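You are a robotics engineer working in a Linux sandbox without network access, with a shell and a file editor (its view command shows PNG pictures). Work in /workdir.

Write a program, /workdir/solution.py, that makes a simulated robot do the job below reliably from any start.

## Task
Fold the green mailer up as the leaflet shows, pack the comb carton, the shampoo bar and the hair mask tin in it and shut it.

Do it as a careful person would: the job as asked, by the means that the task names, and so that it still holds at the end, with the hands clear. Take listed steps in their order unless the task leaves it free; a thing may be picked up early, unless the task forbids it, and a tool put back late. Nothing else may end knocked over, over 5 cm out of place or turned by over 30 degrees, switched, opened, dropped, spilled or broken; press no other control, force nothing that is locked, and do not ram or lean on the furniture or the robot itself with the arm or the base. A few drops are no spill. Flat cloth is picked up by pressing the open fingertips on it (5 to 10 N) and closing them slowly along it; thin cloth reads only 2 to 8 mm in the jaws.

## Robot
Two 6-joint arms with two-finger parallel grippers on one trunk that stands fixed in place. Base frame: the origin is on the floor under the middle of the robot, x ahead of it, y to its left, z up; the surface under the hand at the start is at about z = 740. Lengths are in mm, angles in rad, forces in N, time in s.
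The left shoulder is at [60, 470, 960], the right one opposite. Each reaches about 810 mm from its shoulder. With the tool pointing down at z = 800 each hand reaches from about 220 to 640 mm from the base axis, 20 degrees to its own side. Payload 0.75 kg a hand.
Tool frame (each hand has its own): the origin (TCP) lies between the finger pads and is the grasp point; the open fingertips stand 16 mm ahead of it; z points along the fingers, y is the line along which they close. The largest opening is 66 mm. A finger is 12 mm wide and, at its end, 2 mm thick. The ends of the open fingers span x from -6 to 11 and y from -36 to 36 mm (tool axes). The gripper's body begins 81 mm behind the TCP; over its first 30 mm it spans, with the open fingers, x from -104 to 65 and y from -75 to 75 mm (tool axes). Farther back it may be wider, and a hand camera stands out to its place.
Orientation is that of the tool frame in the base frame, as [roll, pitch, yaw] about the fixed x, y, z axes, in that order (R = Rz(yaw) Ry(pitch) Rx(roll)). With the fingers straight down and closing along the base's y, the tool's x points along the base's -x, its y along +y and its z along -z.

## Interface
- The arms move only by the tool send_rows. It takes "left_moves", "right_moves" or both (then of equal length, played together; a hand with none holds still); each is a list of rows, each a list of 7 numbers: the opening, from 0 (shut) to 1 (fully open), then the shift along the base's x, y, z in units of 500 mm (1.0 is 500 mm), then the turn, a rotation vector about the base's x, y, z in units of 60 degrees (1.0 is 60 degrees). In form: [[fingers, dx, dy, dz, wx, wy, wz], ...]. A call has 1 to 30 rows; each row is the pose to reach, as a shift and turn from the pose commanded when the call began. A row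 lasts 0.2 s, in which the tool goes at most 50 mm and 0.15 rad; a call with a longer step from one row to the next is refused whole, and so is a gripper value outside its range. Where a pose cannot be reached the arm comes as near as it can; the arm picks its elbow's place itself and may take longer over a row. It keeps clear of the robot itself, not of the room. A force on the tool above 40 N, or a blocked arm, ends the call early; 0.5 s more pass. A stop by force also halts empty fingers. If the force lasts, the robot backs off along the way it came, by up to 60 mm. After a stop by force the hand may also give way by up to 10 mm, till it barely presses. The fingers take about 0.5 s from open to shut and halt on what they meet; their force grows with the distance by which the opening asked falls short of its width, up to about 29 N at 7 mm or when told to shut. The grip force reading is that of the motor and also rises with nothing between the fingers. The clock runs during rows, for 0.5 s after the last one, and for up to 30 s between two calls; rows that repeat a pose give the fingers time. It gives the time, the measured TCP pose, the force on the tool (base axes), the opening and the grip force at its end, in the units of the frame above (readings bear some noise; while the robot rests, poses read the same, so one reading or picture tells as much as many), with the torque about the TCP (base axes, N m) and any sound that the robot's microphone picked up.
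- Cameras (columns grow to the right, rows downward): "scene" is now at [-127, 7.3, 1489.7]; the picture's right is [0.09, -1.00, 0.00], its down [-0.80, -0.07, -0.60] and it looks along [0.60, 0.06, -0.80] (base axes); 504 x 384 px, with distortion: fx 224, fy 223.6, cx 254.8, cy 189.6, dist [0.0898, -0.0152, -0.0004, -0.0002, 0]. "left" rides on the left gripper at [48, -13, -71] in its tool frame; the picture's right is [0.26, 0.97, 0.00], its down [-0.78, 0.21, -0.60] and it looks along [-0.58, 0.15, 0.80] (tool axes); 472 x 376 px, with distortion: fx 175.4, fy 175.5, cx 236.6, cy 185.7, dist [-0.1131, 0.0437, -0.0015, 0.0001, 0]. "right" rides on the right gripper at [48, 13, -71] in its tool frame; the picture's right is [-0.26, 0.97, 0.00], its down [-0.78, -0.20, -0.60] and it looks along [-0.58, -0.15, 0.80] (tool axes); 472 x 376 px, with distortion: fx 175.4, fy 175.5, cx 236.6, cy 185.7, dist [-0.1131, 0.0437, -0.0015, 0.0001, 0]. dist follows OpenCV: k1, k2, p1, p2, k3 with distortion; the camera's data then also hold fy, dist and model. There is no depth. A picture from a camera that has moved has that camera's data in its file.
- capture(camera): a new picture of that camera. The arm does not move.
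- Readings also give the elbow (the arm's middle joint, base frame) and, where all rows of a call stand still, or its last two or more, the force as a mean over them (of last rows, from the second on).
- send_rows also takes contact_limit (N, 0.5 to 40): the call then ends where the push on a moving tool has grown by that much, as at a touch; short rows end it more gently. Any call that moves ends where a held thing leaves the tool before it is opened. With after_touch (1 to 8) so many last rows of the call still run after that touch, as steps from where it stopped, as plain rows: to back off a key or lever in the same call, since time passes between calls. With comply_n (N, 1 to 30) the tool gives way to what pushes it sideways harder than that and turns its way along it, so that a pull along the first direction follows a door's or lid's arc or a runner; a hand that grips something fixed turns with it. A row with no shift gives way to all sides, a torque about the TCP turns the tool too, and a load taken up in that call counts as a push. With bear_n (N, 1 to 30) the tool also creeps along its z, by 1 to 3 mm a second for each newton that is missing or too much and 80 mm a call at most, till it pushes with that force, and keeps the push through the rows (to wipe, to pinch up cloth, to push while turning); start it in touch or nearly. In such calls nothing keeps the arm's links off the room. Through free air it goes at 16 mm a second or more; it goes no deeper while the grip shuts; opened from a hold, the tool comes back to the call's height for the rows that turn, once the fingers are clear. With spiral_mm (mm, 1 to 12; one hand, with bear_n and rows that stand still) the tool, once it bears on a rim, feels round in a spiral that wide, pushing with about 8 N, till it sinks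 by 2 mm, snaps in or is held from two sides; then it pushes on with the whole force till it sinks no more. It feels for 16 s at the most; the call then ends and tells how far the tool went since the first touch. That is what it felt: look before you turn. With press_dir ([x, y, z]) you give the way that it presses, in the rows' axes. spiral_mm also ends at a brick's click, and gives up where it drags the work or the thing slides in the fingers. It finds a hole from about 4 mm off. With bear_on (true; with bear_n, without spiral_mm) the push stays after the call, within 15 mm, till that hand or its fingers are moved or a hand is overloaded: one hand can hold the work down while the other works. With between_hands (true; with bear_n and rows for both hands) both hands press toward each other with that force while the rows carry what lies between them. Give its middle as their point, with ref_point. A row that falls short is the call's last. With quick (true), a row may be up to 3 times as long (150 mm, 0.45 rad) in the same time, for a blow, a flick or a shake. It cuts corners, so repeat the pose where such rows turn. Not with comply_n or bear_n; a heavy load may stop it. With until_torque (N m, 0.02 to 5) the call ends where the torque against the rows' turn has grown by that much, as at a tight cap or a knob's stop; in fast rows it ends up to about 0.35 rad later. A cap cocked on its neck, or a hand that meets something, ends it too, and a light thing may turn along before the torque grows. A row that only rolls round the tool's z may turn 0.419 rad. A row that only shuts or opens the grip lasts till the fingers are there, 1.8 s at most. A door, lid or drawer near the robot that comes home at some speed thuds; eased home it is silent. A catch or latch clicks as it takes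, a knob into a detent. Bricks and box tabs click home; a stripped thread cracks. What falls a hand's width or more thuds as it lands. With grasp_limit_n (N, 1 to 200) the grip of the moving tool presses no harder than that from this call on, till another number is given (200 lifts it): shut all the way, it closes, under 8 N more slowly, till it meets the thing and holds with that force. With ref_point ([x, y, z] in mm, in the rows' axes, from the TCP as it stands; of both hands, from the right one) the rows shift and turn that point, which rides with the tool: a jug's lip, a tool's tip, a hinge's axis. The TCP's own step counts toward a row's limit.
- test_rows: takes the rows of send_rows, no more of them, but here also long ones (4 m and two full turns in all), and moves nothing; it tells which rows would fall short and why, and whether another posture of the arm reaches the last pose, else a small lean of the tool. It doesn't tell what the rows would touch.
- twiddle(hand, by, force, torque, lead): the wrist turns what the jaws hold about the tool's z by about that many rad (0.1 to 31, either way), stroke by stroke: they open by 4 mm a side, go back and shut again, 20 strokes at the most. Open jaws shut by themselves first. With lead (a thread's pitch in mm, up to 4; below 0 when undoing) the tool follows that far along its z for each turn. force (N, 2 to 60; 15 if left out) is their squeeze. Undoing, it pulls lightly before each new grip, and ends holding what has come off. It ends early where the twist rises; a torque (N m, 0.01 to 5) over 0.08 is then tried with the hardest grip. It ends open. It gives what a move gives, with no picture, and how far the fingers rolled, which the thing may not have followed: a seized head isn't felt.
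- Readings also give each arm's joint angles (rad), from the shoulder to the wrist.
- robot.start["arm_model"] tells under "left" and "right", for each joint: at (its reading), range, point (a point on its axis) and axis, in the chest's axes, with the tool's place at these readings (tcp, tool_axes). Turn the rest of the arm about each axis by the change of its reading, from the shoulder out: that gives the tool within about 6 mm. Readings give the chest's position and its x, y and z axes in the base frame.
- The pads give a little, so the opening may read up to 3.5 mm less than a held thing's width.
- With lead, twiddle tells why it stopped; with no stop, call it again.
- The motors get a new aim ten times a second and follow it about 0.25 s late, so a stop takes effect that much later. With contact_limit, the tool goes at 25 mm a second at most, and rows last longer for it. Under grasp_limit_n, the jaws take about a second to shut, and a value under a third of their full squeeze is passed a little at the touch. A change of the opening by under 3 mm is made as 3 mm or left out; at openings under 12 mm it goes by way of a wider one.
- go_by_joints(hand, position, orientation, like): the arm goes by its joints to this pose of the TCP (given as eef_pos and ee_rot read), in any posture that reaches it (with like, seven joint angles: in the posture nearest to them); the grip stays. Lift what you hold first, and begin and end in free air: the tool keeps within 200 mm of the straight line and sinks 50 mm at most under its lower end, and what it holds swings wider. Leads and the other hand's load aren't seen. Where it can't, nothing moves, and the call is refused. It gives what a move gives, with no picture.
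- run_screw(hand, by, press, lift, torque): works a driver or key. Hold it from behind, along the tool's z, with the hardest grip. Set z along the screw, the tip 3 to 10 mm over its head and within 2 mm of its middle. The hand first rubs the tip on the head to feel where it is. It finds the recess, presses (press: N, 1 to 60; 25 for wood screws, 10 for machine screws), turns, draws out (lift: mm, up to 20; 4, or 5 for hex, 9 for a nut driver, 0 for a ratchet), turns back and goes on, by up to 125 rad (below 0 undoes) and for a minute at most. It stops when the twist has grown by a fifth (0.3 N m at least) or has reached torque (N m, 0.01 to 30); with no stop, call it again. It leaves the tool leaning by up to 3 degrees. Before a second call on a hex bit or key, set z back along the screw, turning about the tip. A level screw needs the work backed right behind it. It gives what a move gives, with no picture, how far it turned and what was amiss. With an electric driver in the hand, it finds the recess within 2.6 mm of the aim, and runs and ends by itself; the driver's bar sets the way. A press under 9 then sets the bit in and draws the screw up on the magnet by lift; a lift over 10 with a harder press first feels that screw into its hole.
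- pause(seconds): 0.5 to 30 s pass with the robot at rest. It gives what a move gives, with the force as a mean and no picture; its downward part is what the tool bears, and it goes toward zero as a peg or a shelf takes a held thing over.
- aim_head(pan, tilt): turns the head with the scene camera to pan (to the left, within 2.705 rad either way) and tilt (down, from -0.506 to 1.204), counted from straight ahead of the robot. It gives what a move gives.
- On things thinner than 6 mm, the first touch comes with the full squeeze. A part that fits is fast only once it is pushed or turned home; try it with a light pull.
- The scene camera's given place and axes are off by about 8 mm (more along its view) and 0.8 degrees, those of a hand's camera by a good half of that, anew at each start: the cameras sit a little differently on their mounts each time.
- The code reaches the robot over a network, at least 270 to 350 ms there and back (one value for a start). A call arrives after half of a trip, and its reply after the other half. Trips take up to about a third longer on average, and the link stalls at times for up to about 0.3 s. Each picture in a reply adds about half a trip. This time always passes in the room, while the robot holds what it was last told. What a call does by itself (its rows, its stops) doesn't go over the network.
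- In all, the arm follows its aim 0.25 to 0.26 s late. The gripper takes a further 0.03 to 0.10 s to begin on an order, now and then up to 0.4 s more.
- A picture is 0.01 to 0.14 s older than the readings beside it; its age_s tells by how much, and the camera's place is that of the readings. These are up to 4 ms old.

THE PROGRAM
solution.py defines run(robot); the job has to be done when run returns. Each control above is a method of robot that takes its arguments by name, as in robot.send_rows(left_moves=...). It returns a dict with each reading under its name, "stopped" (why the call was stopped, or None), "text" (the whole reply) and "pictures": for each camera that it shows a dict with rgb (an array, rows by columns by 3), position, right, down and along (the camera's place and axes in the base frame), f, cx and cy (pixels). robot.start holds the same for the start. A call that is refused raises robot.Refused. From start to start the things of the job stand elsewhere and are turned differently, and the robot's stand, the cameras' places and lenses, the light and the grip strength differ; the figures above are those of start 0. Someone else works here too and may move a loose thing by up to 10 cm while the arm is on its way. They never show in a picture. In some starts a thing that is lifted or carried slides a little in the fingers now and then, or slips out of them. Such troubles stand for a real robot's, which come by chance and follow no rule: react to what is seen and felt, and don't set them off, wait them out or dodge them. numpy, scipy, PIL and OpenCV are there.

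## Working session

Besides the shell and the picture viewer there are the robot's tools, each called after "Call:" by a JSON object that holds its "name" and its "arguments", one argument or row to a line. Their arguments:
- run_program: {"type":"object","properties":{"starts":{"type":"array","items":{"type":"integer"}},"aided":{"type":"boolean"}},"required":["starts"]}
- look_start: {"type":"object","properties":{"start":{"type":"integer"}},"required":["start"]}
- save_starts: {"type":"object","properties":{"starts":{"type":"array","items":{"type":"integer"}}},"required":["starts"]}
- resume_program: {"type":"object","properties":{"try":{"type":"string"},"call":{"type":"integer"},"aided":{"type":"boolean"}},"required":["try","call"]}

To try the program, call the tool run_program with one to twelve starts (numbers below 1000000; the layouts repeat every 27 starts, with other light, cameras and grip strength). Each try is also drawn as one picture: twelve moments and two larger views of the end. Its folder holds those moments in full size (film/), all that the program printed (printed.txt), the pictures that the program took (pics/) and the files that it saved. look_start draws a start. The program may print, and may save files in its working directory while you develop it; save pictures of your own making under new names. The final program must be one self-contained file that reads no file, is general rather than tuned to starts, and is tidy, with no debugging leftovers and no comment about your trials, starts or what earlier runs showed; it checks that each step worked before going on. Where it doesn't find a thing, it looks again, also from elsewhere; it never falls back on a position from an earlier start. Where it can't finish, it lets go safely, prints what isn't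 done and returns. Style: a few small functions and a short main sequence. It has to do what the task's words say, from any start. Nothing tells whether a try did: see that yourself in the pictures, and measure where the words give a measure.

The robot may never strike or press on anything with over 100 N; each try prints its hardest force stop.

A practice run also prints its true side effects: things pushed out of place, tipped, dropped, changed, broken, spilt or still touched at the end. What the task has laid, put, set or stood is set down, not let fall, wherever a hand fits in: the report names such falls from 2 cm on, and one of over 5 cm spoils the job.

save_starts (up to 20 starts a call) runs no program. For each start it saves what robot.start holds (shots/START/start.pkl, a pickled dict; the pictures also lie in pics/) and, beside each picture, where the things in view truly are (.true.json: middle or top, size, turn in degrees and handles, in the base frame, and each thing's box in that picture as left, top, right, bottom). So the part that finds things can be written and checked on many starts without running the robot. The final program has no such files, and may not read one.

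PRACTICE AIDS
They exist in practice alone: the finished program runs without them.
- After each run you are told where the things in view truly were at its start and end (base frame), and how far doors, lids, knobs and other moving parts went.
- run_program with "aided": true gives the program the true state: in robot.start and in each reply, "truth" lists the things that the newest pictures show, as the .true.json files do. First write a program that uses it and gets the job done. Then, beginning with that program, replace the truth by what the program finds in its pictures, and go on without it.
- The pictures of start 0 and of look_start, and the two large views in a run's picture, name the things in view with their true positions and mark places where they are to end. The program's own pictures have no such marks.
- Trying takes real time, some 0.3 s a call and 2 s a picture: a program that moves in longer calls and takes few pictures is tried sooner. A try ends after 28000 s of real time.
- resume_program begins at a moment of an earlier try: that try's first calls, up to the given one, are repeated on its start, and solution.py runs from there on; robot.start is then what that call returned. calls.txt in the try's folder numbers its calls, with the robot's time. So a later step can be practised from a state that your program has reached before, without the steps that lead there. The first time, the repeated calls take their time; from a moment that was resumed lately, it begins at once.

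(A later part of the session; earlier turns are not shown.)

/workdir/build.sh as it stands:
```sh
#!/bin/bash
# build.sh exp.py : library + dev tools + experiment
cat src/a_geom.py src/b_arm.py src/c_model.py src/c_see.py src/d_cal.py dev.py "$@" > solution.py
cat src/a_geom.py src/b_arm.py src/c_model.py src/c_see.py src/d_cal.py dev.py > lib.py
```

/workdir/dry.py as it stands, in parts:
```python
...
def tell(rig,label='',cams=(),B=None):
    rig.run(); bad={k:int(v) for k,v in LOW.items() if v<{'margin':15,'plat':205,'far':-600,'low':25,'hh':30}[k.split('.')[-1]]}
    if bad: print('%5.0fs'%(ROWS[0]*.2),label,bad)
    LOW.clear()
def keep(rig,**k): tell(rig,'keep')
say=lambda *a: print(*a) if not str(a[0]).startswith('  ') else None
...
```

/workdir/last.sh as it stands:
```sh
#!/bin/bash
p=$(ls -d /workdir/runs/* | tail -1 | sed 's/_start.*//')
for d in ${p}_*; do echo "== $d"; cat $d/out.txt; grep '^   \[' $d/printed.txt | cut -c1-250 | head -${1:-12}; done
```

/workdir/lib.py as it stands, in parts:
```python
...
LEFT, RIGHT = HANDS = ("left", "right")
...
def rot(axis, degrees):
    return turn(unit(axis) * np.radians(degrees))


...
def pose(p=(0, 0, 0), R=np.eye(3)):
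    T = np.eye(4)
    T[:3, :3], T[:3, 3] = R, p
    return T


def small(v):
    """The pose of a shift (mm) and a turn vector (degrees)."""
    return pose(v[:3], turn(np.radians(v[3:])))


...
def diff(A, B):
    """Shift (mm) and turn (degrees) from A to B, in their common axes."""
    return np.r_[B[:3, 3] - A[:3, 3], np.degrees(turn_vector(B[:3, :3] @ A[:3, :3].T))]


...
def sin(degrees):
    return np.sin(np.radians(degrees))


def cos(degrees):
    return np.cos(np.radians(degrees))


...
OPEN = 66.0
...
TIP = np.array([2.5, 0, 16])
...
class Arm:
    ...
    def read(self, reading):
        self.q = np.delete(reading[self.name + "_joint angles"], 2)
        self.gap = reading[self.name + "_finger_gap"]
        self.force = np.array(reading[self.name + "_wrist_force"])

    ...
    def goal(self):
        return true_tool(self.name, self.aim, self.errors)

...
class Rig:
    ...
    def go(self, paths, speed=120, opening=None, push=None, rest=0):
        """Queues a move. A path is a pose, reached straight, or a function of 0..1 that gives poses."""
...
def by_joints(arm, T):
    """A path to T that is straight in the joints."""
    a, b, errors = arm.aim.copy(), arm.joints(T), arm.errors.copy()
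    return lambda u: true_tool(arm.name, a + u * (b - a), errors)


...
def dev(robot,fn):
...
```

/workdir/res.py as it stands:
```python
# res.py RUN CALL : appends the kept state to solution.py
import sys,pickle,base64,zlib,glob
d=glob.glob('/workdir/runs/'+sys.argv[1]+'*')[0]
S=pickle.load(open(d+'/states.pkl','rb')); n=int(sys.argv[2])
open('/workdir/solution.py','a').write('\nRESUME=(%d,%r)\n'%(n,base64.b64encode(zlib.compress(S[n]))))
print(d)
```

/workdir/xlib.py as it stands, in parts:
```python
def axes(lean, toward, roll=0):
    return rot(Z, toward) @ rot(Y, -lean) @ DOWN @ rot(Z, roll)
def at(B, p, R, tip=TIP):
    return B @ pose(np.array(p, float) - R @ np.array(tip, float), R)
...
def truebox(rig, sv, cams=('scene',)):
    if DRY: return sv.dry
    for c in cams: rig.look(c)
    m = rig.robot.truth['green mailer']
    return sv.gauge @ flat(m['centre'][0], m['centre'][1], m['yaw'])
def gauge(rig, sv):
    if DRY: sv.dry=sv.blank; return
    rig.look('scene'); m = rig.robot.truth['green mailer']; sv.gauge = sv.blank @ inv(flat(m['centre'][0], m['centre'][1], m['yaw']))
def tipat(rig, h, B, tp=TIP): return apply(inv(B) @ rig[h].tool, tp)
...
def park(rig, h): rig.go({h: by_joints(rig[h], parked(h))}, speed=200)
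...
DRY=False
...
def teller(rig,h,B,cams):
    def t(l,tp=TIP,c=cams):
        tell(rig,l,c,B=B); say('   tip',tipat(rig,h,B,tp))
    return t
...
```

Call:
{"name": "resume_program", "arguments": {
  "try": "runs/027_start9",
  "call": 58,
  "aided": true
}}

```text
start 9: the program ran to its end; ended at 152 s after 16 calls; force stops 0; side effects: order box is still touched; picture: runs/029_start9/film.png
truly, at the start (base frame, mm): green mailer middle [345.0, -78.0, 741.0], turned -98.0 degrees; comb carton middle [568.0, 249.0, 748.0], turned 157.0 degrees; green mailer inside top [349.0, -79.0, 743.0], turned -98.0 degrees; shampoo bar middle [431.0, 246.0, 750.0], turned 174.0 degrees; hair mask tin middle [485.0, 117.0, 749.0], turned -18.0 degrees; green mailer left inner wall middle [374.0, 126.0, 741.0], turned to 0.0 degrees (shut 90.0, open 0.0); green mailer front wall middle [252.0, -65.0, 741.0], turned to 0.0 degrees (shut 90.0, open 0.0); green mailer back wall middle [439.0, -91.0, 741.0], turned to -0.0 degrees (shut 90.0, open 0.0); green mailer right outer wall middle [327.0, -206.0, 741.0], turned to -0.0 degrees (shut 90.0, open 0.0); green mailer left wall top middle [368.0, 88.0, 741.0], turned to 0.0 degrees (shut 90.0, open 0.0); green mailer right front ear middle [237.0, -180.0, 741.0], turned to -0.0 degrees (shut 90.0, open 0.0); green mailer right back ear middle [421.0, -206.0, 741.0], turned to 0.0 degrees (shut 90.0, open 0.0); green mailer right wall top middle [322.0, -244.0, 741.0], turned to 0.0 degrees (shut 90.0, open 0.0); green mailer left outer wall middle [363.0, 50.0, 741.0], turned to -0.0 degrees (shut 90.0, open 0.0); green mailer left front ear middle [269.0, 50.0, 741.0], turned to -0.0 degrees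 (shut 90.0, open 0.0); green mailer left back ear middle [453.0, 24.0, 741.0], turned to 0.0 degrees (shut 90.0, open 0.0)
truly, at the end (base frame, mm): green mailer middle [367.0, -136.0, 741.0], turned -142.0 degrees; comb carton middle [568.0, 249.0, 748.0], turned 157.0 degrees; green mailer inside top [370.0, -139.0, 743.0], turned -142.0 degrees; shampoo bar middle [431.0, 246.0, 750.0], turned 174.0 degrees; hair mask tin middle [485.0, 117.0, 749.0], turned -18.0 degrees; green mailer front wall middle [309.0, -62.0, 742.0], turned to 0.4 degrees (shut 90.0, open 0.0); green mailer back wall middle [426.0, -211.0, 742.0], turned to 0.0 degrees (shut 90.0, open 0.0); green mailer left front ear middle [401.0, 9.0, 742.0], turned to 0.0 degrees (shut 90.0, open 0.0); green mailer left outer wall middle [469.0, -57.0, 741.0], turned to -0.0 degrees (shut 90.0, open 0.0); green mailer left back ear middle [516.0, -138.0, 742.0], turned to 0.0 degrees (shut 90.0, open 0.0); green mailer right outer wall middle [266.0, -216.0, 742.0], turned to 0.0 degrees (shut 90.0, open 0.0); green mailer right back ear middle [333.0, -281.0, 742.0], turned to 0.0 degrees (shut 90.0, open 0.0); green mailer left wall top middle [499.0, -33.0, 742.0], turned to 0.3 degrees (shut 90.0, open 0.0); green mailer right front ear middle [218.0, -135.0, 742.0], turned to 0.0 degrees (shut 90.0, open 0.0); green mailer lid middle [483.0, -284.0, 742.0], turned to -0.0 degrees (shut 90.0, open 0.0); green mailer right wall top middle [235.0, -240.0, 742.0], turned to -0.0 degrees (shut 90.0, open 0.0)
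truly, parts that move: green mailer left inner wall turns from 90 (shut) to 0 (open) degrees: 0 at the start, 0 to 0 on the way, 0 at the end; green mailer front wall turns from 90 (shut) to 0 (open) degrees: 0 at the start, 0 to 0.4 on the way, 0.4 at the end; green mailer back wall turns from 90 (shut) to 0 (open) degrees: -0 at the start, -0 to -0 on the way, 0 at the end; green mailer right outer wall turns from 90 (shut) to 0 (open) degrees: -0 at the start, -0 to -0 on the way, 0 at the end; green mailer left wall top turns from 90 (shut) to 0 (open) degrees: 0 at the start, 0 to 0.3 on the way, 0.3 at the end; green mailer right front ear turns from 90 (shut) to 0 (open) degrees: -0 at the start, -0 to -0 on the way, 0 at the end; green mailer right back ear turns from 90 (shut) to 0 (open) degrees: 0 at the start, 0 to 0 on the way, 0 at the end; green mailer right wall top turns from 90 (shut) to 0 (open) degrees: 0 at the start, 0 to 0 on the way, -0 at the end
```

```bash
cd /workdir; ./last.sh; cat src/c_model.py src/c_see.py src/d_cal.py
```

```text
== /workdir/runs/029_start9
[61 138s] down box[364, -132, 741] -141 t0 |  | l [ -41 -105    7] e[-1 -3  2] F[-8 16 12] g66 | r [-15   9   2] e[ 5 -1 -2] F[ 3  2 12] g0
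   tip [ -40.6 -138.1    0.5]
[63 140s] shut box[366, -135, 741] -142 t0 |  | l [ -39 -104    8] e[ 1 -2  3] F[-1  2  2] g47 | r [-16  11   3] e[ 4  1 -1] F[ 2 -1 14] g0
   tip [ -39.3 -127.5    3. ]
[65 142s] lift 10 box[367, -136, 741] -142 t0 |  | l [ -40 -102   19] e[ 0 -1 -1] F[-1  0 -7] g25 | r [-15  12   3] e[ 5  2 -1] F[ 2 -1 14] g0
   tip [ -39.8 -114.9   16.3]
[67 144s] lift 20 box[367, -136, 741] -142 t0 |  | l [-40 -99  31] e[ 0 -1  0] F[-2  3 -9] g21 | r [-15  12   3] e[ 5  2 -1] F[ 1 -2 14] g0
   tip [ -39.9 -110.2   29.1]
[69 147s] lift 30 box[367, -136, 741] -142 t0 |  | l [-40 -94  42] e[ 0 -1 -1] F[-2  4 -7] g21 | r [-15  12   3] e[ 5  2 -1] F[ 2 -2 13] g0
   tip [ -39.9 -104.9   39.8]
[71 149s] lift 45 box[367, -136, 741] -142 t0 |  | l [-39 -82  57] e[ 1 -1 -1] F[-12  21   0] g21 | r [-15  12   3] e[ 5  2 -1] F[ 1 -2 14] g0
   tip [-38.9 -93.7  54.2]
[74 152s] off box[367, -136, 741] -142 t0 |  | l [-39 -92  54] e[1 0 0] F[ 11 -21  -4] g66 | r [-16  12   3] e[ 4  2 -1] F[ 1 -2 14] g0
   tip [-39.4 -91.9  54.2]
KEPT at call 74


# ------------------------------------------------------------ mailer model
# The mailer's own frame: origin under the middle of its floor, x to its right, y to its lid.

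def mirrored(half):
    return half + [(-x, y) for x, y in half[::-1]]


def panel_table():
    """name: (parent, point of the crease, direction in which the panel lies from it, outline)."""
    table = {
        "floor": (None, (0, 0), (0, 1), mirrored([(93, -59), (93, 59)])),
        "front": ("floor", (0, -59), (0, -1), mirrored([(10, -130), (90, -130), (90, -59)])),
        "back": ("floor", (0, 59), (0, 1), mirrored([(90, 59), (90, 130)])),
        "lid": ("back", (0, 130), (0, 1), mirrored([(82, 130), (82, 245)])),
        "tuck": ("lid", (0, 245), (0, 1), mirrored([(76, 245), (76, 290), (73.6, 299), (67, 305.6), (58, 308)]))}
    ear = [(90, 62.5), (143, 62.5), (143, 111), (118, 126.5), (90, 128)]
    for side, s in (("right", 1), ("left", -1)):
        for name, parent, outline in (
                ("front ear", "front", [(x, -y) for x, y in ear[::-1]]), ("back ear", "back", ear),
                ("outer", "floor", [(93, -60.5), (164, -60.5), (164, 60.5), (93, 60.5)]),
                ("top", side + " outer", [(164, -57), (171, -57), (171, 57), (164, 57)]),
                ("inner", side + " top", [(171, -55), (241, -55), (241, 55), (171, 55)]),
                ("wing", "lid", [(82, 133), (96, 136), (108, 142), (125, 157), (143, 180), (143, 215), (82, 237)])):
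            table[f"{side} {name}"] = (parent, (s * outline[0][0], 0), (s, 0), [(s * x, y) for x, y in outline[::s]])
    return table


PANELS = panel_table()


def panel_poses(angles):
    """For each panel, the move from its place in the flat blank to its place at these crease angles."""
    poses = {None: np.eye(4)}
    for name, (parent, point, way, _) in PANELS.items():
        crease = pose([*point, 1.5])
        poses[name] = poses[parent] @ crease @ pose(R=rot([way[1], -way[0], 0], angles.get(name, 0))) @ inv(crease)
    return poses


# ------------------------------------------------------------------ vision
# The mailer's own frame: origin under the middle of its floor, x to its right, y to its lid.

CARD = 3.0
HALF_OUTLINE = [
    [(10, -130), (90, -130)], [(92, -128), (118, -126.5), (143, -111), (143, -62.5)],
    [(145, -60.5), (164, -60.5)], [(172, -55), (241, -55), (241, -46)], [(241, -17), (241, 17)],
    [(241, 46), (241, 55), (172, 55)], [(164, 60.5), (145, 60.5)],
    [(143, 62.5), (143, 111), (118, 126.5), (98, 128)],
    [(96, 136), (108, 142), (125, 157), (143, 180), (143, 215), (83, 237)],
    [(76, 247), (76, 290), (73.6, 299), (67, 305.6), (58, 308), (0, 308)]]


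def outline_points(step=3.0):
    """Points on the flat blank's rim, and the rim's outward normals there."""
    points, normals = [], []
    for line in HALF_OUTLINE:
        for a, b in zip(np.array(line[:-1], float), np.array(line[1:], float)):
            n, d = max(int(np.linalg.norm(b - a) / step), 1), unit(b - a)
            for x, y in a + (np.arange(n)[:, None] + 0.5) / n * (b - a):
                points += [[x, y, CARD], [-x, y, CARD]]
                normals += [[d[1], -d[0], 0], [-d[1], -d[0], 0]]
    return np.array(points), np.array(normals)


RIM, RIM_OUT = outline_points()


def camera_pose(picture):
    return pose(picture["position"], frame(picture["along"], picture["right"]))


def project(picture, camera, points):
    """Pixels of points, for a camera whose pose is given in the points' frame."""
    p = apply(inv(camera), points)
    depth = np.maximum(p[..., 2], 1e-3)
    x, y = np.clip(p[..., 0] / depth, -9, 9), np.clip(p[..., 1] / depth, -9, 9)
    k1, k2, p1, p2, _ = picture.get("dist", np.zeros(5))
    r = x * x + y * y
    k = 1 + k1 * np.minimum(r, 4) + k2 * np.minimum(r, 4) ** 2
    u = x * k + 2 * p1 * x * y + p2 * (r + 2 * x * x)
    v = y * k + p1 * (r + 2 * y * y) + 2 * p2 * x * y
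    return np.stack([u * picture["f"] + picture["cx"], v * picture.get("fy", picture["f"]) + picture["cy"]], -1)


def sample(image, pixels, outside=0.0):
    return map_coordinates(image, [pixels[..., 1], pixels[..., 0]], order=1, cval=outside)


def greenness(picture):
    """Above 0.1 on the mailer, under -0.06 on the wood, near 0 on the robot."""
    rgb = cv2.GaussianBlur(picture["rgb"].astype(np.float32), (0, 0), 0.6)
    return (rgb[..., 1] - rgb[..., 0]) / (rgb[..., 1] + rgb[..., 0] + 25)


def rim_score(picture, cameras, inset):
    """For each camera pose (mailer's frame), how much of the rim has green inside and wood outside."""
    signed = cv2.GaussianBlur(np.clip((greenness(picture) - 0.02) * 10, -1, 1), (0, 0), 1.5)
    pairs = RIM[::3] + np.array([-inset, inset])[:, None, None] * RIM_OUT[::3]
    values = sample(signed, np.array([project(picture, C, pairs) for C in cameras]))
    return (np.maximum(values[:, 0], 0) * np.maximum(-values[:, 1], 0)).sum(1)


def grid(*axes):
    return np.stack(np.meshgrid(*axes), -1).reshape(-1, len(axes))


def find_rim(picture, camera, green, reach):
    """The rim points that show near their projections: (points, pixels, normals in the picture)."""
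    pixels = project(picture, camera, RIM)
    along = project(picture, camera, RIM + np.cross(RIM_OUT, Z)) - pixels
    normals = along[:, ::-1] * [1, -1] / (np.linalg.norm(along, axis=1, keepdims=True) + 1e-9)
    normals *= np.sign(np.sum(normals * (project(picture, camera, RIM + RIM_OUT) - pixels), 1, keepdims=True))
    s = np.arange(-reach - 2, reach + 2.01, 0.5)
    g = sample(green, pixels[:, None] + s[:, None] * normals[:, None], np.nan)
    drop = np.nan_to_num(np.where((g[:, :-8] > 0.1) & (g[:, 8:] < -0.05), g[:, 3:-5] - g[:, 5:-3], 0))
    weight = drop * (abs(np.arange(drop.shape[1]) - drop.argmax(1)[:, None]) <= 2)
    found = drop.max(1) > 0.03
    shift = (weight * s[4:-4]).sum(1)[found] / weight.sum(1)[found]
    return RIM[found], pixels[found] + shift[:, None] * normals[found], normals[found]


def fit_blank(picture, camera, reaches=(10, 7, 5, 3, 3)):
    """The camera's pose in the flat blank's frame, a whitening matrix of its error, and the points that fit."""
    green = greenness(picture)
    for reach in reaches:
        points, pixels, normals = find_rim(picture, camera, green, reach)
        off = lambda C: np.sum((project(picture, C, points) - pixels) * normals, 1)
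        for _ in range(3):
            r = off(camera)
            J = np.column_stack([(off(camera @ small(e)) - r) / 0.01 for e in np.eye(6) * 0.01])
            w = 1 / (1 + (5 * r / reach) ** 2)
            H = J.T @ (J * w[:, None]) + np.eye(6) * 0.01
            camera = camera @ small(-np.linalg.solve(H, J.T @ (w * r)))
    spread = np.linalg.inv(H) * 1.2 + np.diag([0.5, 0.5, 0.5, 0.1, 0.1, 0.1]) ** 2
    return camera, np.linalg.cholesky(np.linalg.inv(spread)).T, int((abs(r) < 0.8).sum())


def blank_from_scene(picture):
    """The flat blank's pose in the base frame, or None."""
    camera = camera_pose(picture)
    cells = np.c_[grid(np.arange(100, 640, 8.0), np.arange(-600, 400, 8.0)), np.zeros(68 * 125) + TABLE]
    green = cells[sample(greenness(picture), project(picture, camera, cells)) > 0.1]
    if len(green) < 300:
        return None
    best = np.r_[np.median(green[:, :2], axis=0) - [40, 0], -90]
    for shift, angle, count, inset in ((75, 60, 13, 18), (14, 10, 7, 12), (4, 3, 7, 10)):
        steps = np.linspace(-1, 1, count)
        tried = best + grid(steps * shift, steps * shift, steps * angle)
        score = rim_score(picture, [inv(flat(*t)) @ camera for t in tried], inset)
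        best = tried[score.argmax()]
    return best if score.max() > 15 else None


def blank_from_hand(picture, camera, doubt):
    """Fits the blank from a camera pose (blank's frame) whose axes may be off by doubt degrees."""
    for span, count, inset in ((doubt, int(doubt) + 2, 9), (1.5, 4, 6)):
        steps = np.linspace(-span, span, count)
        tried = [camera @ small(np.r_[0, 0, 0, t]) for t in grid(steps, steps, steps)]
        camera = tried[rim_score(picture, tried, inset).argmax()]
    return fit_blank(picture, camera)


# ------------------------------------------------------------- calibration

# Views of the blank: point looked at (mailer's frame), distance, lean outwards, lean aside, roll.
VIEWS = [(0, 40, 300, 5, 0, 0), (0, 0, 210, 25, 30, 30), (0, 60, 200, 25, 25, 100), (0, 100, 230, 25, -5, 150),
         (0, 40, 190, 30, -30, 70), (0, 20, 200, 10, -25, -30), (0, 60, 220, 10, 0, -110)]
HULL = np.array([[0, y, 16] for y in (-36, 36)] + [[-104, y, z] for y in (-25, 25) for z in (-81, -140)]
                + [[x, y, z] for x in (-35, 35) for y in (-75, 75) for z in (-81, -125)] + [[65, 0, -70]])


def leaning(hand, point, out, aside=0, roll=0):
    """Tool axes that lean away from the shoulder by out degrees, as seen from there towards point."""
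    x, y = (point - shoulder(hand))[:2]
    return turn(Z * np.arctan2(y, x)) @ rot(Y, -out) @ rot(X, aside) @ DOWN @ rot(Z, roll)


def parked(hand):
    point = np.array([340.0, 340.0 * SIDE[hand], 980.0])
    return pose(point, leaning(hand, point, 10))


def view_pose(arm, target, distance, out, aside, roll, floor=TABLE + 50):
    """A pose from which the hand's camera has target in the half of its picture that the fingers leave free."""
    for more in range(0, 60, 5):
        R = leaning(arm.name, target, out + more, aside, roll)
        camera = pose(R=R) @ CAMERA[arm.name]
        T = pose(target - apply(camera, distance * unit([0, -0.4, 1])), R)
        hull = apply(T, HULL)
        T[2, 3] += max(0, floor - hull[:, 2].min(), 880 - hull[hull[:, 0] < 215, 2].min(initial=880))
        if margin(arm.joints(T)) > 0.12 and hull[:, 0].max() < 630:
            return T
    return None


def by_joints(arm, T):
    """A path to T that is straight in the joints."""
    a, b, errors = arm.aim.copy(), arm.joints(T), arm.errors.copy()
    return lambda u: true_tool(arm.name, a + u * (b - a), errors)


def joints_of(hand, picture):
    return inverse(hand, camera_pose(picture) @ inv(CAMERA[hand]))


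class Survey:
    """Finds the arms' errors and the flat blank's poses from the hand cameras' views of the blank."""

    def __init__(self, rig, blank):
        self.rig, self.guess = rig, np.array(blank)
        self.blanks, self.views = [np.array(blank)], []

    @property
    def blank(self):
        return flat(*self.blanks[-1])

    def add(self, hand, picture):
        q = joints_of(hand, picture)
        known = sum(view[0] == hand for view in self.views)
        camera = inv(self.blank) @ true_camera(hand, q, self.rig[hand].errors)
        camera, weights, count = blank_from_hand(picture, camera, (9, 7, 5, 3)[min(known, 3)])
        if count < 130:
            return False
        self.views.append((hand, q, camera, weights, len(self.blanks) - 1))
        self.solve()
        return True

    def solve(self):
        def residuals(x):
            errors, blanks = dict(zip(HANDS, x[:36].reshape(2, 18) * ERROR_SPREAD)), x[36:].reshape(-1, 3)
            return np.concatenate(
                [x[:36], (blanks[0] - self.guess) / [12, 12, 1], (blanks - self.blanks).ravel() / 100]
                + [W @ local(flat(*blanks[i]) @ C, true_camera(h, q, errors[h])) for h, q, C, W, i in self.views])

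        start = np.concatenate([self.rig[h].errors / ERROR_SPREAD for h in HANDS] + self.blanks)
        x = descend(residuals, start, 4)
        for hand, errors in zip(HANDS, x[:36].reshape(2, 18)):
            self.rig[hand].errors = errors * ERROR_SPREAD
        self.blanks = list(x[36:].reshape(-1, 3))
        self.misfit = residuals(x)

    def look_round(self, hand, views):
        arm, good = self.rig[hand], 0
        for x, y, distance, out, aside, roll in views:
            s = SIDE[hand]
            T = view_pose(arm, apply(self.blank, [x, y, 0]), distance, out, aside * s, roll * s)
            if T is not None:
                self.rig.go({hand: by_joints(arm, T)}, speed=200, rest=1)
                good += self.add(hand, self.rig.look(hand))
        return good


def calibrate(rig):
    for hand in HANDS:
        rig.home(hand, parked(hand))
    blank = blank_from_scene(rig.look("scene"))
    survey = Survey(rig, blank)
    for hand in (RIGHT, LEFT):
        survey.look_round(hand, VIEWS)
        rig.go({hand: by_joints(rig[hand], parked(hand))}, speed=200)
    rig.run()
    return survey
```

```bash
cd /workdir; ls runs/029_start9 runs/029_start9/pics v | head -80; cat dry.py hand.py mont.py
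```

```text
runs/029_start9:
calls.txt
film
film.png
log.pkl
out.txt
pics
printed.txt
solution.py
states.pkl

runs/029_start9/pics:
079_scene.json
079_scene.png
080_scene.json
080_scene.png
082_left.json
082_left.png
085_left.json
085_left.png
087_left.json
087_left.png
089_left.json
089_left.png
091_left.json
091_left.png
094_left.json
094_left.png
097_left.json
097_left.png

v:
a.png
b.png
# dry.py exp.py [RUN CALL]: plays an experiment on an ideal robot and reports the least clearances
import sys,pickle,glob,io
src=''.join(open(f).read() for f in sorted(glob.glob('src/*.py'))+['dev.py','xlib.py',sys.argv[1]]); exec(src)
h=open('hand.py').read(); exec(h[h.index('def boxpts'):])
from scipy.spatial import cKDTree
DRY=True
run_,call=(sys.argv[2:4] or ('011',32))
k=_U(io.BytesIO(pickle.load(open(glob.glob(f'runs/{run_}*')[0]+'/states.pkl','rb'))[int(call)])).load()
LOW={}; ROWS=[0]; ANG={}; 
def dry_run(self,**o):
    q,self.queue=self.queue,[]; ROWS[0]+=len(q)
    for row in q:
        P={}
        for h in HANDS:
            T=true_tool(h,row[h][0],self[h].errors); H=handpts(row[h][1]); p=P[h]=apply(T,np.vstack(list(H.values()))); m=(p[:,2]>780)&(p[:,2]<850)
            for n,v in ((h[0]+'.margin',margin(row[h][0])*100),(h[0]+'.plat',p[m,0].min(initial=999)),(h[0]+'.far',-p[:,0].max()),(h[0]+'.low',apply(T,np.vstack([H[k] for k in('rail','mount','cam')]))[:,2].min()-740)): LOW[n]=min(LOW.get(n,1e9),v)
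        LOW['hh']=min(LOW.get('hh',1e9),cKDTree(P[LEFT]).query(P[RIGHT][::3])[0].min())
    for h in HANDS: self[h].q=self[h].aim.copy()
Rig.run=dry_run; Rig.look=lambda s,c:s.run()
def tell(rig,label='',cams=(),B=None):
    rig.run(); bad={k:int(v) for k,v in LOW.items() if v<{'margin':15,'plat':205,'far':-600,'low':25,'hh':30}[k.split('.')[-1]]}
    if bad: print('%5.0fs'%(ROWS[0]*.2),label,bad)
    LOW.clear()
def keep(rig,**k): tell(rig,'keep')
say=lambda *a: print(*a) if not str(a[0]).startswith('  ') else None
k["sv"].dry=flat(360,-130,-143); main(**k); tell(k['rig'],'end'); print('rows time',ROWS[0]*.2)
from lib import *
exec(open('xlib.py').read())
def boxpts(x,y,z,n=8):
    g=grid(*[np.linspace(a,b,max(2,int((b-a)/n)+1)) for a,b in (x,y,z)]); 
    return g[(np.isin(g[:,0],x)|np.isin(g[:,1],y)|np.isin(g[:,2],z))]
def handpts(g):
    P={}
    f=[]
    for d in np.arange(0,82,3.):
        for s in (1,-1):
            for x in np.linspace(-5-d*.28,5+d*.28,5):
                for y in (0,2+min(d*.44,32)): f.append([2.5+x,s*(g/2+y),16-d])
    f=np.array(f); P['tip']=f[f[:,2]>3]; P['fing']=f[f[:,2]<=3]
    w=max(62,g/2+42)
    P['rail']=boxpts((-30,30),(-w,w),(-111,-70)); P['body']=boxpts((-35,35),(-35,35),(-210,-111))
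    P['mount']=boxpts((-104,-30),(-22,22),(-140,-88)); P['cam']=boxpts((30,65),(-28,28),(-111,-68))
    return P
def pdist(name,T,pts):
    p=apply(inv(T),pts); poly=np.array(PANELS[name][3],float); a=poly; b=np.roll(poly,-1,0); d=b-a
    r=p[:,None,:2]-a; t=np.clip((r*d).sum(2)/(d*d).sum(1),0,1); e=np.linalg.norm(r-t[...,None]*d,axis=2).min(1)
    ins=((d[:,0]*r[...,1]-d[:,1]*r[...,0])>=0).all(1)
    return np.hypot(np.where(ins,0,e),np.maximum(abs(p[:,2]-1.5)-1.5,0)).min()
def clear(T,g,angles,lim=10,B=None,hand=None,other=None):
    """T: tool in the mailer frame"""
    out=[]; PP=panel_poses(angles); H={k:apply(T,v) for k,v in handpts(g).items()}
    for k,p in H.items():
        for n in PANELS:
            d=pdist(n,PP[n],p)
            if d<lim and k!='tip': out.append('%s-%s %.0f'%(k,n,d))
        if p[:,2].min()<lim and k not in('tip','fing'): out.append('%s-table %.0f'%(k,p[:,2].min()))
        if B is not None:
            b=apply(B,p); m=(b[:,2]<850)&(b[:,2]>780)
            if m.any() and b[m,0].min()<200: out.append('%s-platform %.0f'%(k,b[m,0].min()))
    if hand: out.append('margin %.2f'%margin(inverse(hand,B@T)))
    if other:
        from scipy.spatial import cKDTree
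        out.append('other %.0f'%cKDTree(apply(other[0],np.vstack(list(handpts(other[1]).values())))).query(np.vstack(list(H.values())))[0].min())
    return out
I=np.eye(4)
import sys, cv2, numpy as np
def mont(files, out, cols=3, scale=1.0, labels=None):
    ims=[]
    for i,f in enumerate(files):
        im=cv2.imread(f) if isinstance(f,str) else f
        if scale!=1: im=cv2.resize(im,None,fx=scale,fy=scale,interpolation=cv2.INTER_CUBIC if scale>1 else cv2.INTER_AREA)
        im=im.copy()
        lab=labels[i] if labels else (f[-28:] if isinstance(f,str) else str(i))
        cv2.putText(im,lab,(3,12),cv2.FONT_HERSHEY_SIMPLEX,0.45,(0,255,255),1)
        ims.append(im)
    h=max(i.shape[0] for i in ims); w=max(i.shape[1] for i in ims)
    rows=(len(ims)+cols-1)//cols
    M=np.zeros((rows*h,cols*w,3),np.uint8)
    for k,im in enumerate(ims):
        M[k//cols*h:k//cols*h+im.shape[0],k%cols*w:k%cols*w+im.shape[1]]=im
    cv2.imwrite(out,M)
if __name__=='__main__':
    mont(sys.argv[4:],sys.argv[1],int(sys.argv[2]),float(sys.argv[3]))
```

View /workdir/runs/029_start9/film.png

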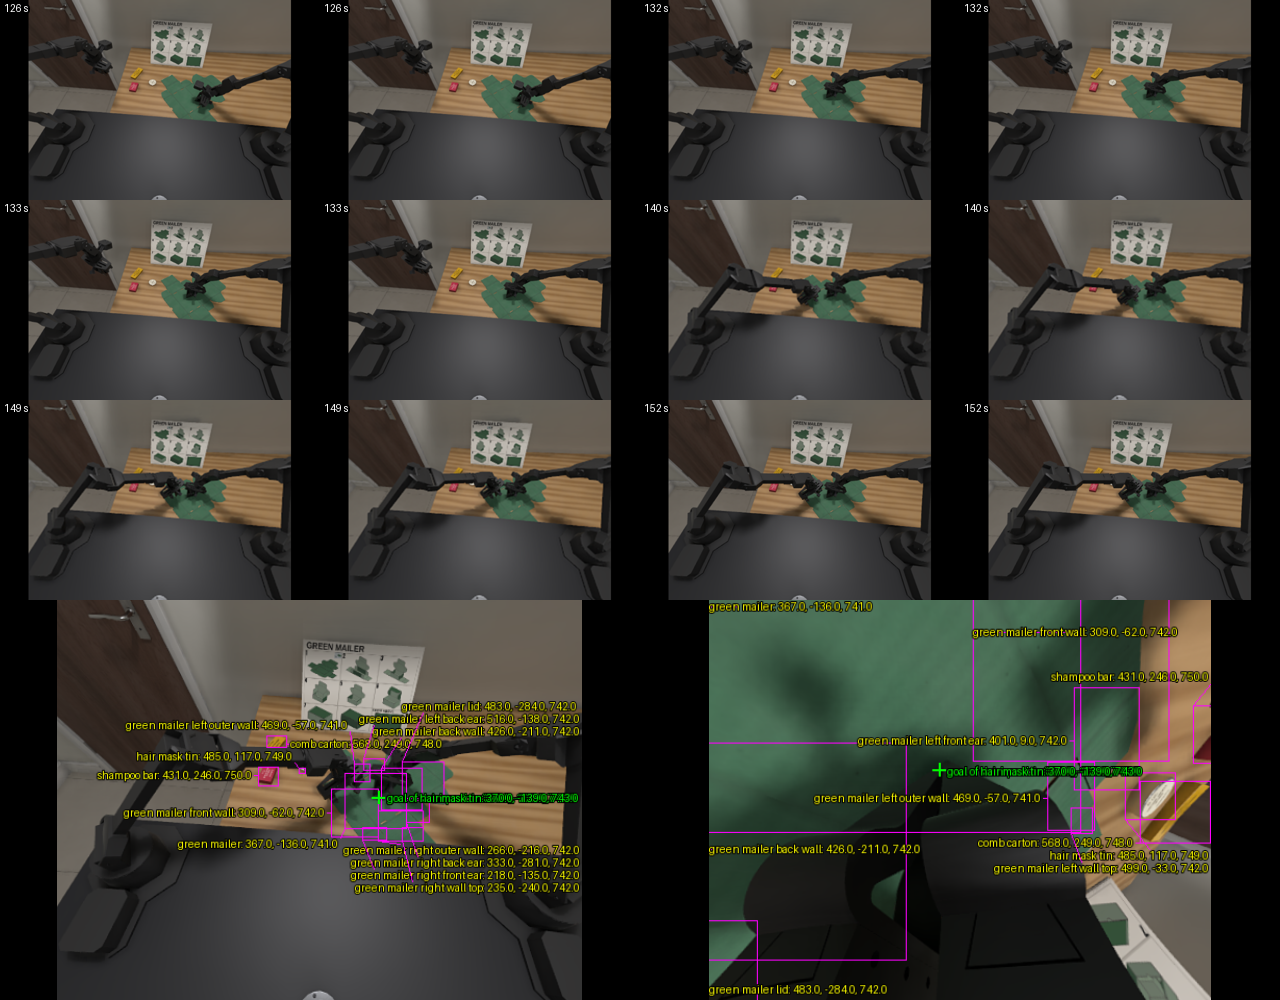

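```bash
cd /workdir; cat >> xlib.py <<'EOF'
def peel(rig, h, B, crease, toward, length, P=10, N=5, gap=3, low=1.2, steps=(15,45), t=None, speed=40, roll=None, high=25):
    w = np.array([cos(toward), sin(toward), 0]); c = np.r_[crease, 1.5]; ax = np.cross(w, Z)
    R = min((axes(0, toward, r) for r in (90, -90)), key=lambda R: (B[:3, :3] @ R)[0, 0]) if roll is None else axes(0, toward, roll)
    R = rot(ax, -np.degrees((3 - low) / 68)) @ R if (rot(ax, -1) @ -w)[2] < 0 else rot(ax, np.degrees((3 - low) / 68)) @ R
    s = np.sign(R[:, 1] @ w); sg = np.sign((rot(ax, 1) @ -w)[2])
    A = lambda g: TIP + [0, s * (g / 2 + 1), 0]
    a = c - w * (length + gap - 67) + 1.5 * Z
    T = lambda g, z=0, ang=0: B @ pose(c) @ pose(R=rot(ax, sg * ang)) @ pose(-c) @ at(np.eye(4), a + z * Z, R, A(g))
    rig.go({h: by_joints(rig[h], T(66, high))}, speed=200, opening={h: OPEN})
    rig.go({h: T(66, 1)}, speed=60); rig.go({}, push={h: [0, 0, -P]}, rest=2); t('down', A(66), ())
    z0 = tipat(rig, h, B, A(66))[2] - 3
    rig.go({h: T(66 - gap, z0)}, opening={h: 45}, rest=2); rig.run(grasp_limit_n=N); t('shut', A(rig[h].gap), ())
    a0 = 0
    for a1 in steps:
        rig.go({h: lambda u: T(66 - gap, z0, a0 + (a1 - a0) * u)}, speed=speed); rig.run(); t('lift %d' % a1, A(rig[h].gap)); a0 = a1
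    rig.go({}, opening={h: OPEN}, push={h: [0, 0, 0]}, rest=2); rig.run(grasp_limit_n=200)
    rig.go({h: rig[h].goal @ pose([0, 0, -50])})
EOF
cat > e17.py <<'EOF'
def main(rig,sv):
    B=sv.blank
    for h,cr,tw,L in ((RIGHT,(90,88),180,53),(RIGHT,(171,0),180,70),(LEFT,(-171,0),0,70),(LEFT,(-65,-59),90,71)):
        t=teller(rig,h,B,(h,))
        peel(rig,h,B,cr,tw,L,t=t); park(rig,h); t('off',c=('scene',)); B=truebox(rig,sv,())  if not DRY else B
    keep(rig,sv=sv)
def run(robot): dev(robot,main)
EOF
python3 dry.py e17.py 011 32; grep -n gauge e1[0-5].py | head
```

```text
    6s lift 45 {'r.margin': 10}
e10.py:3:    B=sv.blank; gauge(rig,sv)
e11.py:6:    B=sv.blank; gauge(rig,sv); limit=600Traceback (most recent call last):
  File "/workdir/dry.py", line 26, in <module>
    k["sv"].dry=flat(360,-130,-143); main(**k); tell(k['rig'],'end'); print('rows time',ROWS[0]*.2)
                                     ~~~~^^^^^
  File "<string>", line 743, in main
  File "<string>", line 738, in peel
  File "<string>", line 249, in go
Failed: the right hand cannot reach [ 420. -149.  806.]
```

```bash
cd /workdir; sed -i 's/steps=(15,45), t=None, speed=40, roll/steps=(12,30), t=None, speed=40, roll/; s/rig.go({h: rig\[h\].goal @ pose(\[0, 0, -50\])})/rig.go({h: T(66, 50, a0 \/ 2)})/' xlib.py
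sed -i 's/    B=sv.blank$/    B=sv.blank; gauge(rig,sv)/' e17.py; python3 dry.py e17.py 011 32 && ./build.sh xlib.py e17.py && python3 res.py 011 32
```

```text
   30s down {'l.plat': 168}
   31s shut {'l.plat': 180}
   32s lift 12 {'l.plat': 185}
rows time 39.0
/workdir/runs/011_start9
```

```bash
cd /workdir; sed -i 's/,(LEFT,(-65,-59),90,71)):/,(LEFT,(-90,88),0,53)):/' e17.py; python3 dry.py e17.py 011 32 && ./build.sh xlib.py e17.py && python3 res.py 011 32
```

```text
   28s down {'l.margin': 4}
   29s shut {'l.margin': 3}Traceback (most recent call last):
  File "/workdir/dry.py", line 26, in <module>
    k["sv"].dry=flat(360,-130,-143); main(**k); tell(k['rig'],'end'); print('rows time',ROWS[0]*.2)
                                     ~~~~^^^^^
  File "<string>", line 743, in main
  File "<string>", line 736, in peel
  File "<string>", line 249, in go
Failed: the left hand cannot reach [444.  15. 763.]
```

Call:
{"name": "resume_program", "arguments": {
  "try": "runs/011_start9",
  "call": 32,
  "aided": true
}}

```text
start 9: the program ran to its end; ended at 147 s after 37 calls; force stops 0; side effects: none; picture: runs/030_start9/film.png
truly, at the start (base frame, mm): green mailer middle [345.0, -78.0, 741.0], turned -98.0 degrees; comb carton middle [568.0, 249.0, 748.0], turned 157.0 degrees; green mailer inside top [349.0, -79.0, 743.0], turned -98.0 degrees; shampoo bar middle [431.0, 246.0, 750.0], turned 174.0 degrees; hair mask tin middle [485.0, 117.0, 749.0], turned -18.0 degrees; green mailer left inner wall middle [374.0, 126.0, 741.0], turned to 0.0 degrees (shut 90.0, open 0.0); green mailer front wall middle [252.0, -65.0, 741.0], turned to 0.0 degrees (shut 90.0, open 0.0); green mailer back wall middle [439.0, -91.0, 741.0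], turned to -0.0 degrees (shut 90.0, open 0.0); green mailer right outer wall middle [327.0, -206.0, 741.0], turned to -0.0 degrees (shut 90.0, open 0.0); green mailer left wall top middle [368.0, 88.0, 741.0], turned to 0.0 degrees (shut 90.0, open 0.0); green mailer right front ear middle [237.0, -180.0, 741.0], turned to -0.0 degrees (shut 90.0, open 0.0); green mailer right back ear middle [421.0, -206.0, 741.0], turned to 0.0 degrees (shut 90.0, open 0.0); green mailer right wall top middle [322.0, -244.0, 741.0], turned to 0.0 degrees (shut 90.0, open 0.0); green mailer left outer wall middle [363.0, 50.0, 741.0], turned to -0.0 degrees (shut 90.0, open 0.0); green mailer left front ear middle [269.0, 50.0, 741.0], turned to -0.0 degrees (shut 90.0, open 0.0); green mailer left back ear middle [453.0, 24.0, 741.0], turned to 0.0 degrees (shut 90.0, open 0.0)
truly, at the end (base frame, mm): green mailer middle [356.0, -80.0, 742.0], turned -97.0 degrees; comb carton middle [568.0, 249.0, 748.0], turned 157.0 degrees; green mailer inside top [360.0, -81.0, 743.0], turned -97.0 degrees; shampoo bar middle [431.0, 246.0, 750.0], turned 174.0 degrees; hair mask tin middle [485.0, 117.0, 749.0], turned -18.0 degrees; green mailer right inner wall middle [330.0, -285.0, 742.0], turned to 0.0 degrees (shut 90.0, open 0.0); green mailer right wall top middle [335.0, -247.0, 742.0], turned to -0.0 degrees (shut 90.0, open 0.0); green mailer right outer wall middle [339.0, -208.0, 742.0], turned to 0.0 degrees (shut 90.0, open 0.0); green mailer right back ear middle [433.0, -207.0, 745.0], turned to 6.9 degrees (shut 90.0, open 0.0); green mailer right front ear middle [249.0, -184.0, 742.0], turned to 0.1 degrees (shut 90.0, open 0.0); green mailer left inner wall middle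 [381.0, 124.0, 743.0], turned to 4.5 degrees (shut 90.0, open 0.0); green mailer right lid wing middle [528.0, -212.0, 742.0], turned to 0.1 degrees (shut 90.0, open 0.0); green mailer left wall top middle [377.0, 86.0, 742.0], turned to -1.3 degrees (shut 90.0, open 0.0); green mailer back wall middle [450.0, -92.0, 742.0], turned to -0.0 degrees (shut 90.0, open 0.0); green mailer front wall middle [262.0, -69.0, 742.0], turned to 0.0 degrees (shut 90.0, open 0.0); green mailer left outer wall middle [372.0, 48.0, 742.0], turned to 0.1 degrees (shut 90.0, open 0.0)
truly, parts that move: green mailer left inner wall turns from 90 (shut) to 0 (open) degrees: 0 at the start, 0 to 11.8 on the way, 4.5 at the end; green mailer front wall turns from 90 (shut) to 0 (open) degrees: 0 at the start, 0 to 0.2 on the way, 0 at the end; green mailer back wall turns from 90 (shut) to 0 (open) degrees: -0 at the start, -0 to -0 on the way, -0 at the end; green mailer right outer wall turns from 90 (shut) to 0 (open) degrees: -0 at the start, -0 to 0.1 on the way, 0 at the end; green mailer left wall top turns from 90 (shut) to 0 (open) degrees: 0 at the start, -2.7 to 0.3 on the way, -1.3 at the end; green mailer right front ear turns from 90 (shut) to 0 (open) degrees: -0 at the start, -0 to 0.1 on the way, 0.1 at the end; green mailer right back ear turns from 90 (shut) to 0 (open) degrees: 0 at the start, 0 to 13.8 on the way, 6.9 at the end; green mailer right wall top turns from 90 (shut) to 0 (open) degrees: 0 at the start, -0.3 to 0 on the way, -0 at the end
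```

```bash
cd /workdir; ./last.sh
```

```text
== /workdir/runs/030_start9
[34 83s] down box[345, -78, 742] -98 t0 |  | r [115  84   1] e[ 2 -4 -2] F[-2 -4 15] g66
   tip [80.9 83.9  2. ]
[35 84s] shut box[346, -77, 742] -98 t0 |  | r [112  86   1] e[ 1 -2  0] F[-13 -11  16] g62
   tip [80.3 85.3  2.2]
[37 86s] lift 12 box[346, -77, 742] -98 t0 | rbe13 | r [111  86   8] e[ 0 -2  2] F[-13 -11  17] g61
   tip [80.  85.8  2.2]
[39 89s] lift 30 box[346, -78, 742] -98 t0 | rbe6 | r [104  86  13] e[-4 -2  2] F[-9 -6 14] g44
   tip [84.  86.1  2.5]
[42 94s] off box[351, -72, 742] -98 t0 | rbe6
   tip [257.6  39.1 222.5]
[43 98s] down box[351, -72, 742] -98 t0 | rbe6 | r [213  -3   1] e[ 1 -3 -2] F[ 0 -2 13] g66
   tip [178.6  -2.9   1.7]
[44 100s] shut box[350, -73, 742] -98 t0 | rbe6 | r [211  -2   1] e[ 1 -2  0] F[-7 -7 24] g60
   tip [179.9  -2.    1.8]
[46 101s] lift 12 box[350, -77, 742] -97 t0 | rbe6 | r [208  -1   7] e[-1 -1 -2] F[-7 -6  7] g46
   tip [184.5  -0.8   2.4]
[48 104s] lift 30 box[349, -78, 742] -97 t0 | rbe6 | r [206  -2  15] e[ 1 -1 -5] F[ -7 -10   3] g46
   tip [184.4  -1.6   3.4]
[51 109s] off box[351, -73, 742] -97 t0 | rbe6
   tip [265.9  33.4 221.4]
[52 113s] down box[351, -73, 742] -97 t0 |  | l [-214   -4    3] e[-3 -4  0] F[-5  8 17] g66
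   tip [-180.1   -3.9    3.5]
[53 115s] shut box[351, -72, 742] -97 t0 |  | l [-211   -4    3] e[-2 -4  0] F[-13  15  17] g60
   tip [-180.4   -3.8    3.4]
[55 116s] lift 12 box[351, -73, 742] -97 t0 | LI11 | l [-210   -3   11] e[-1 -3  0] F[-12  16  16] g60
   tip [-179.5   -3.2    5.2]
[57 120s] lift 30 box[351, -70, 742] -97 t0 | LT-2 LI2 | l [-205   -3   15] e[-1 -3 -6] F[-11  17   7] g46
   tip [-183.7   -3.     3.9]
[60 125s] off box[353, -76, 742] -97 t0 | rbe6 LT-1 LI4
   tip [-409.   -56.   222.5]
[61 132s] down box[353, -77, 742] -97 t0 | LT-1 LI4 | l [ -69 -101    3] e[-4 -1  0] F[-1  3 18] g65
   tip [-68.9 -66.9   3.5]
[62 134s] shut box[353, -77, 742] -97 t0 | LT-1 LI4 | l [-68 -99   3] e[-3  0  0] F[-7 13 17] g60
   tip [-68.3 -67.9   3.4]
[64 136s] lift 12 box[352, -77, 742] -97 t0 | LT-1 LI4 | l [-68 -98   9] e[-3  0 -2] F[-6 16 11] g57
   tip [-68.3 -68.7   3.3]
[66 138s] lift 30 box[351, -77, 742] -97 t0 | LT-1 LI4 | l [-69 -93  15] e[-4  0 -7] F[-14  21   9] g46
   tip [-69.5 -71.6   3.6]
[69 147s] off box[356, -80, 742] -97 t0 | rbe6 LT-1 LI4
   tip [-410.9  -58.8  222. ]
KEPT at call 69
```

```bash
cd /workdir; python3 - <<'EOF'
import re
s=open('xlib.py').read()
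s=s[:s.index('def peel')]
s+='''def settle(rig, h):
    rig.go({}, rest=1); rig.run(); a = rig[h]
    a.trim += a.aim - a.q; a.aim = a.aim.copy()
def peel(rig, h, B, crease, toward, length, P=14, N=8, gap=2.5, low=0.4, steps=(35,), t=None, speed=60, roll=None, high=25):
    w = np.array([cos(toward), sin(toward), 0]); c = np.r_[crease, 1.5]; ax = np.cross(w, Z) * np.sign((rot(np.cross(w, Z), 1) @ -w)[2])
    R = min((axes(0, toward, r) for r in (90, -90)), key=lambda R: (B[:3, :3] @ R)[0, 0]) if roll is None else axes(0, toward, roll)
    R = rot(ax, -np.degrees((3 - low) / 68)) @ R
    s = np.sign(R[:, 1] @ w)
    A = lambda g: TIP + [0, s * (g / 2 + 1), 0]
    a = c - w * (length + gap - 67) + 1.5 * Z
    off = np.eye(4)
    T = lambda g, z=0, ang=0: off @ B @ pose(c) @ pose(R=rot(ax, ang)) @ pose(-c) @ at(np.eye(4), a + z * Z, R, A(g))
    def show(l, cams=()):
        tell(rig, l, cams, B=B); g = rig[h].gap
        say('   A', tipat(rig, h, B, A(g)), 'B', tipat(rig, h, B, TIP - [0, s * g / 2, 0]), 'grip', rig.reply[h + '_finger_force'] if not DRY else 0)
    rig.go({h: by_joints(rig[h], T(66, high))}, speed=200, opening={h: OPEN})
    rig.go({h: T(66, 8)}, speed=60, rest=1); rig.run(); d = diff(rig[h].tool, T(66, 8)); say('   d', d)
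    p = rig[h].goal[:3, 3]; off = pose(p) @ small(d * [1, 1, 0, 1, 1, 1]) @ pose(-p)
    rig.go({h: T(66, -2)}, speed=25); rig.go({}, push={h: [0, 0, -P]}, rest=2); show('down')
    z0 = tipat(rig, h, B, A(66))[2] - 3
    rig.go({h: T(66 - gap, z0)}, opening={h: 45}, rest=2); rig.run(grasp_limit_n=N); show('shut')
    a0 = 0
    for a1 in steps:
        rig.go({h: lambda u: T(66 - gap, z0, a0 + (a1 - a0) * u)}, speed=speed); show('lift %d' % a1, (h,)); a0 = a1
    rig.go({}, opening={h: OPEN}, push={h: [0, 0, 0]}, rest=2); rig.run(grasp_limit_n=200)
    rig.go({h: T(66, 50, a0 / 2)})
'''
open('xlib.py','w').write(s)
EOF
cat > e17.py <<'EOF'
def main(rig,sv):
    B=sv.blank; gauge(rig,sv)
    for h,cr,tw,L in ((RIGHT,(90,88),180,53),(RIGHT,(171,0),180,70),(LEFT,(-171,0),0,70),(LEFT,(-90,-88),0,53)):
        t=teller(rig,h,B,(h,))
        peel(rig,h,B,cr,tw,L,t=t,steps=(30,)); park(rig,h); t('off',c=('scene',)); B=truebox(rig,sv,())  if not DRY else B
    keep(rig,sv=sv)
def run(robot): dev(robot,main)
EOF
python3 dry.py e17.py 011 32 && ./build.sh xlib.py e17.py && python3 res.py 011 32
python3 - <<'EOF'
import cv2
im=cv2.imread('/workdir/runs/029_start9/pics/082_left.png'); cv2.imwrite('/workdir/v/a.png',cv2.resize(im,None,fx=2,fy=2,interpolation=cv2.INTER_CUBIC))
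EOF
```

```text
   29s down {'l.plat': 202}
   29s shut {'l.plat': 202}
   31s lift 30 {'l.plat': 193}
   34s off {'l.plat': 193}
rows time 34.0
/workdir/runs/011_start9
```

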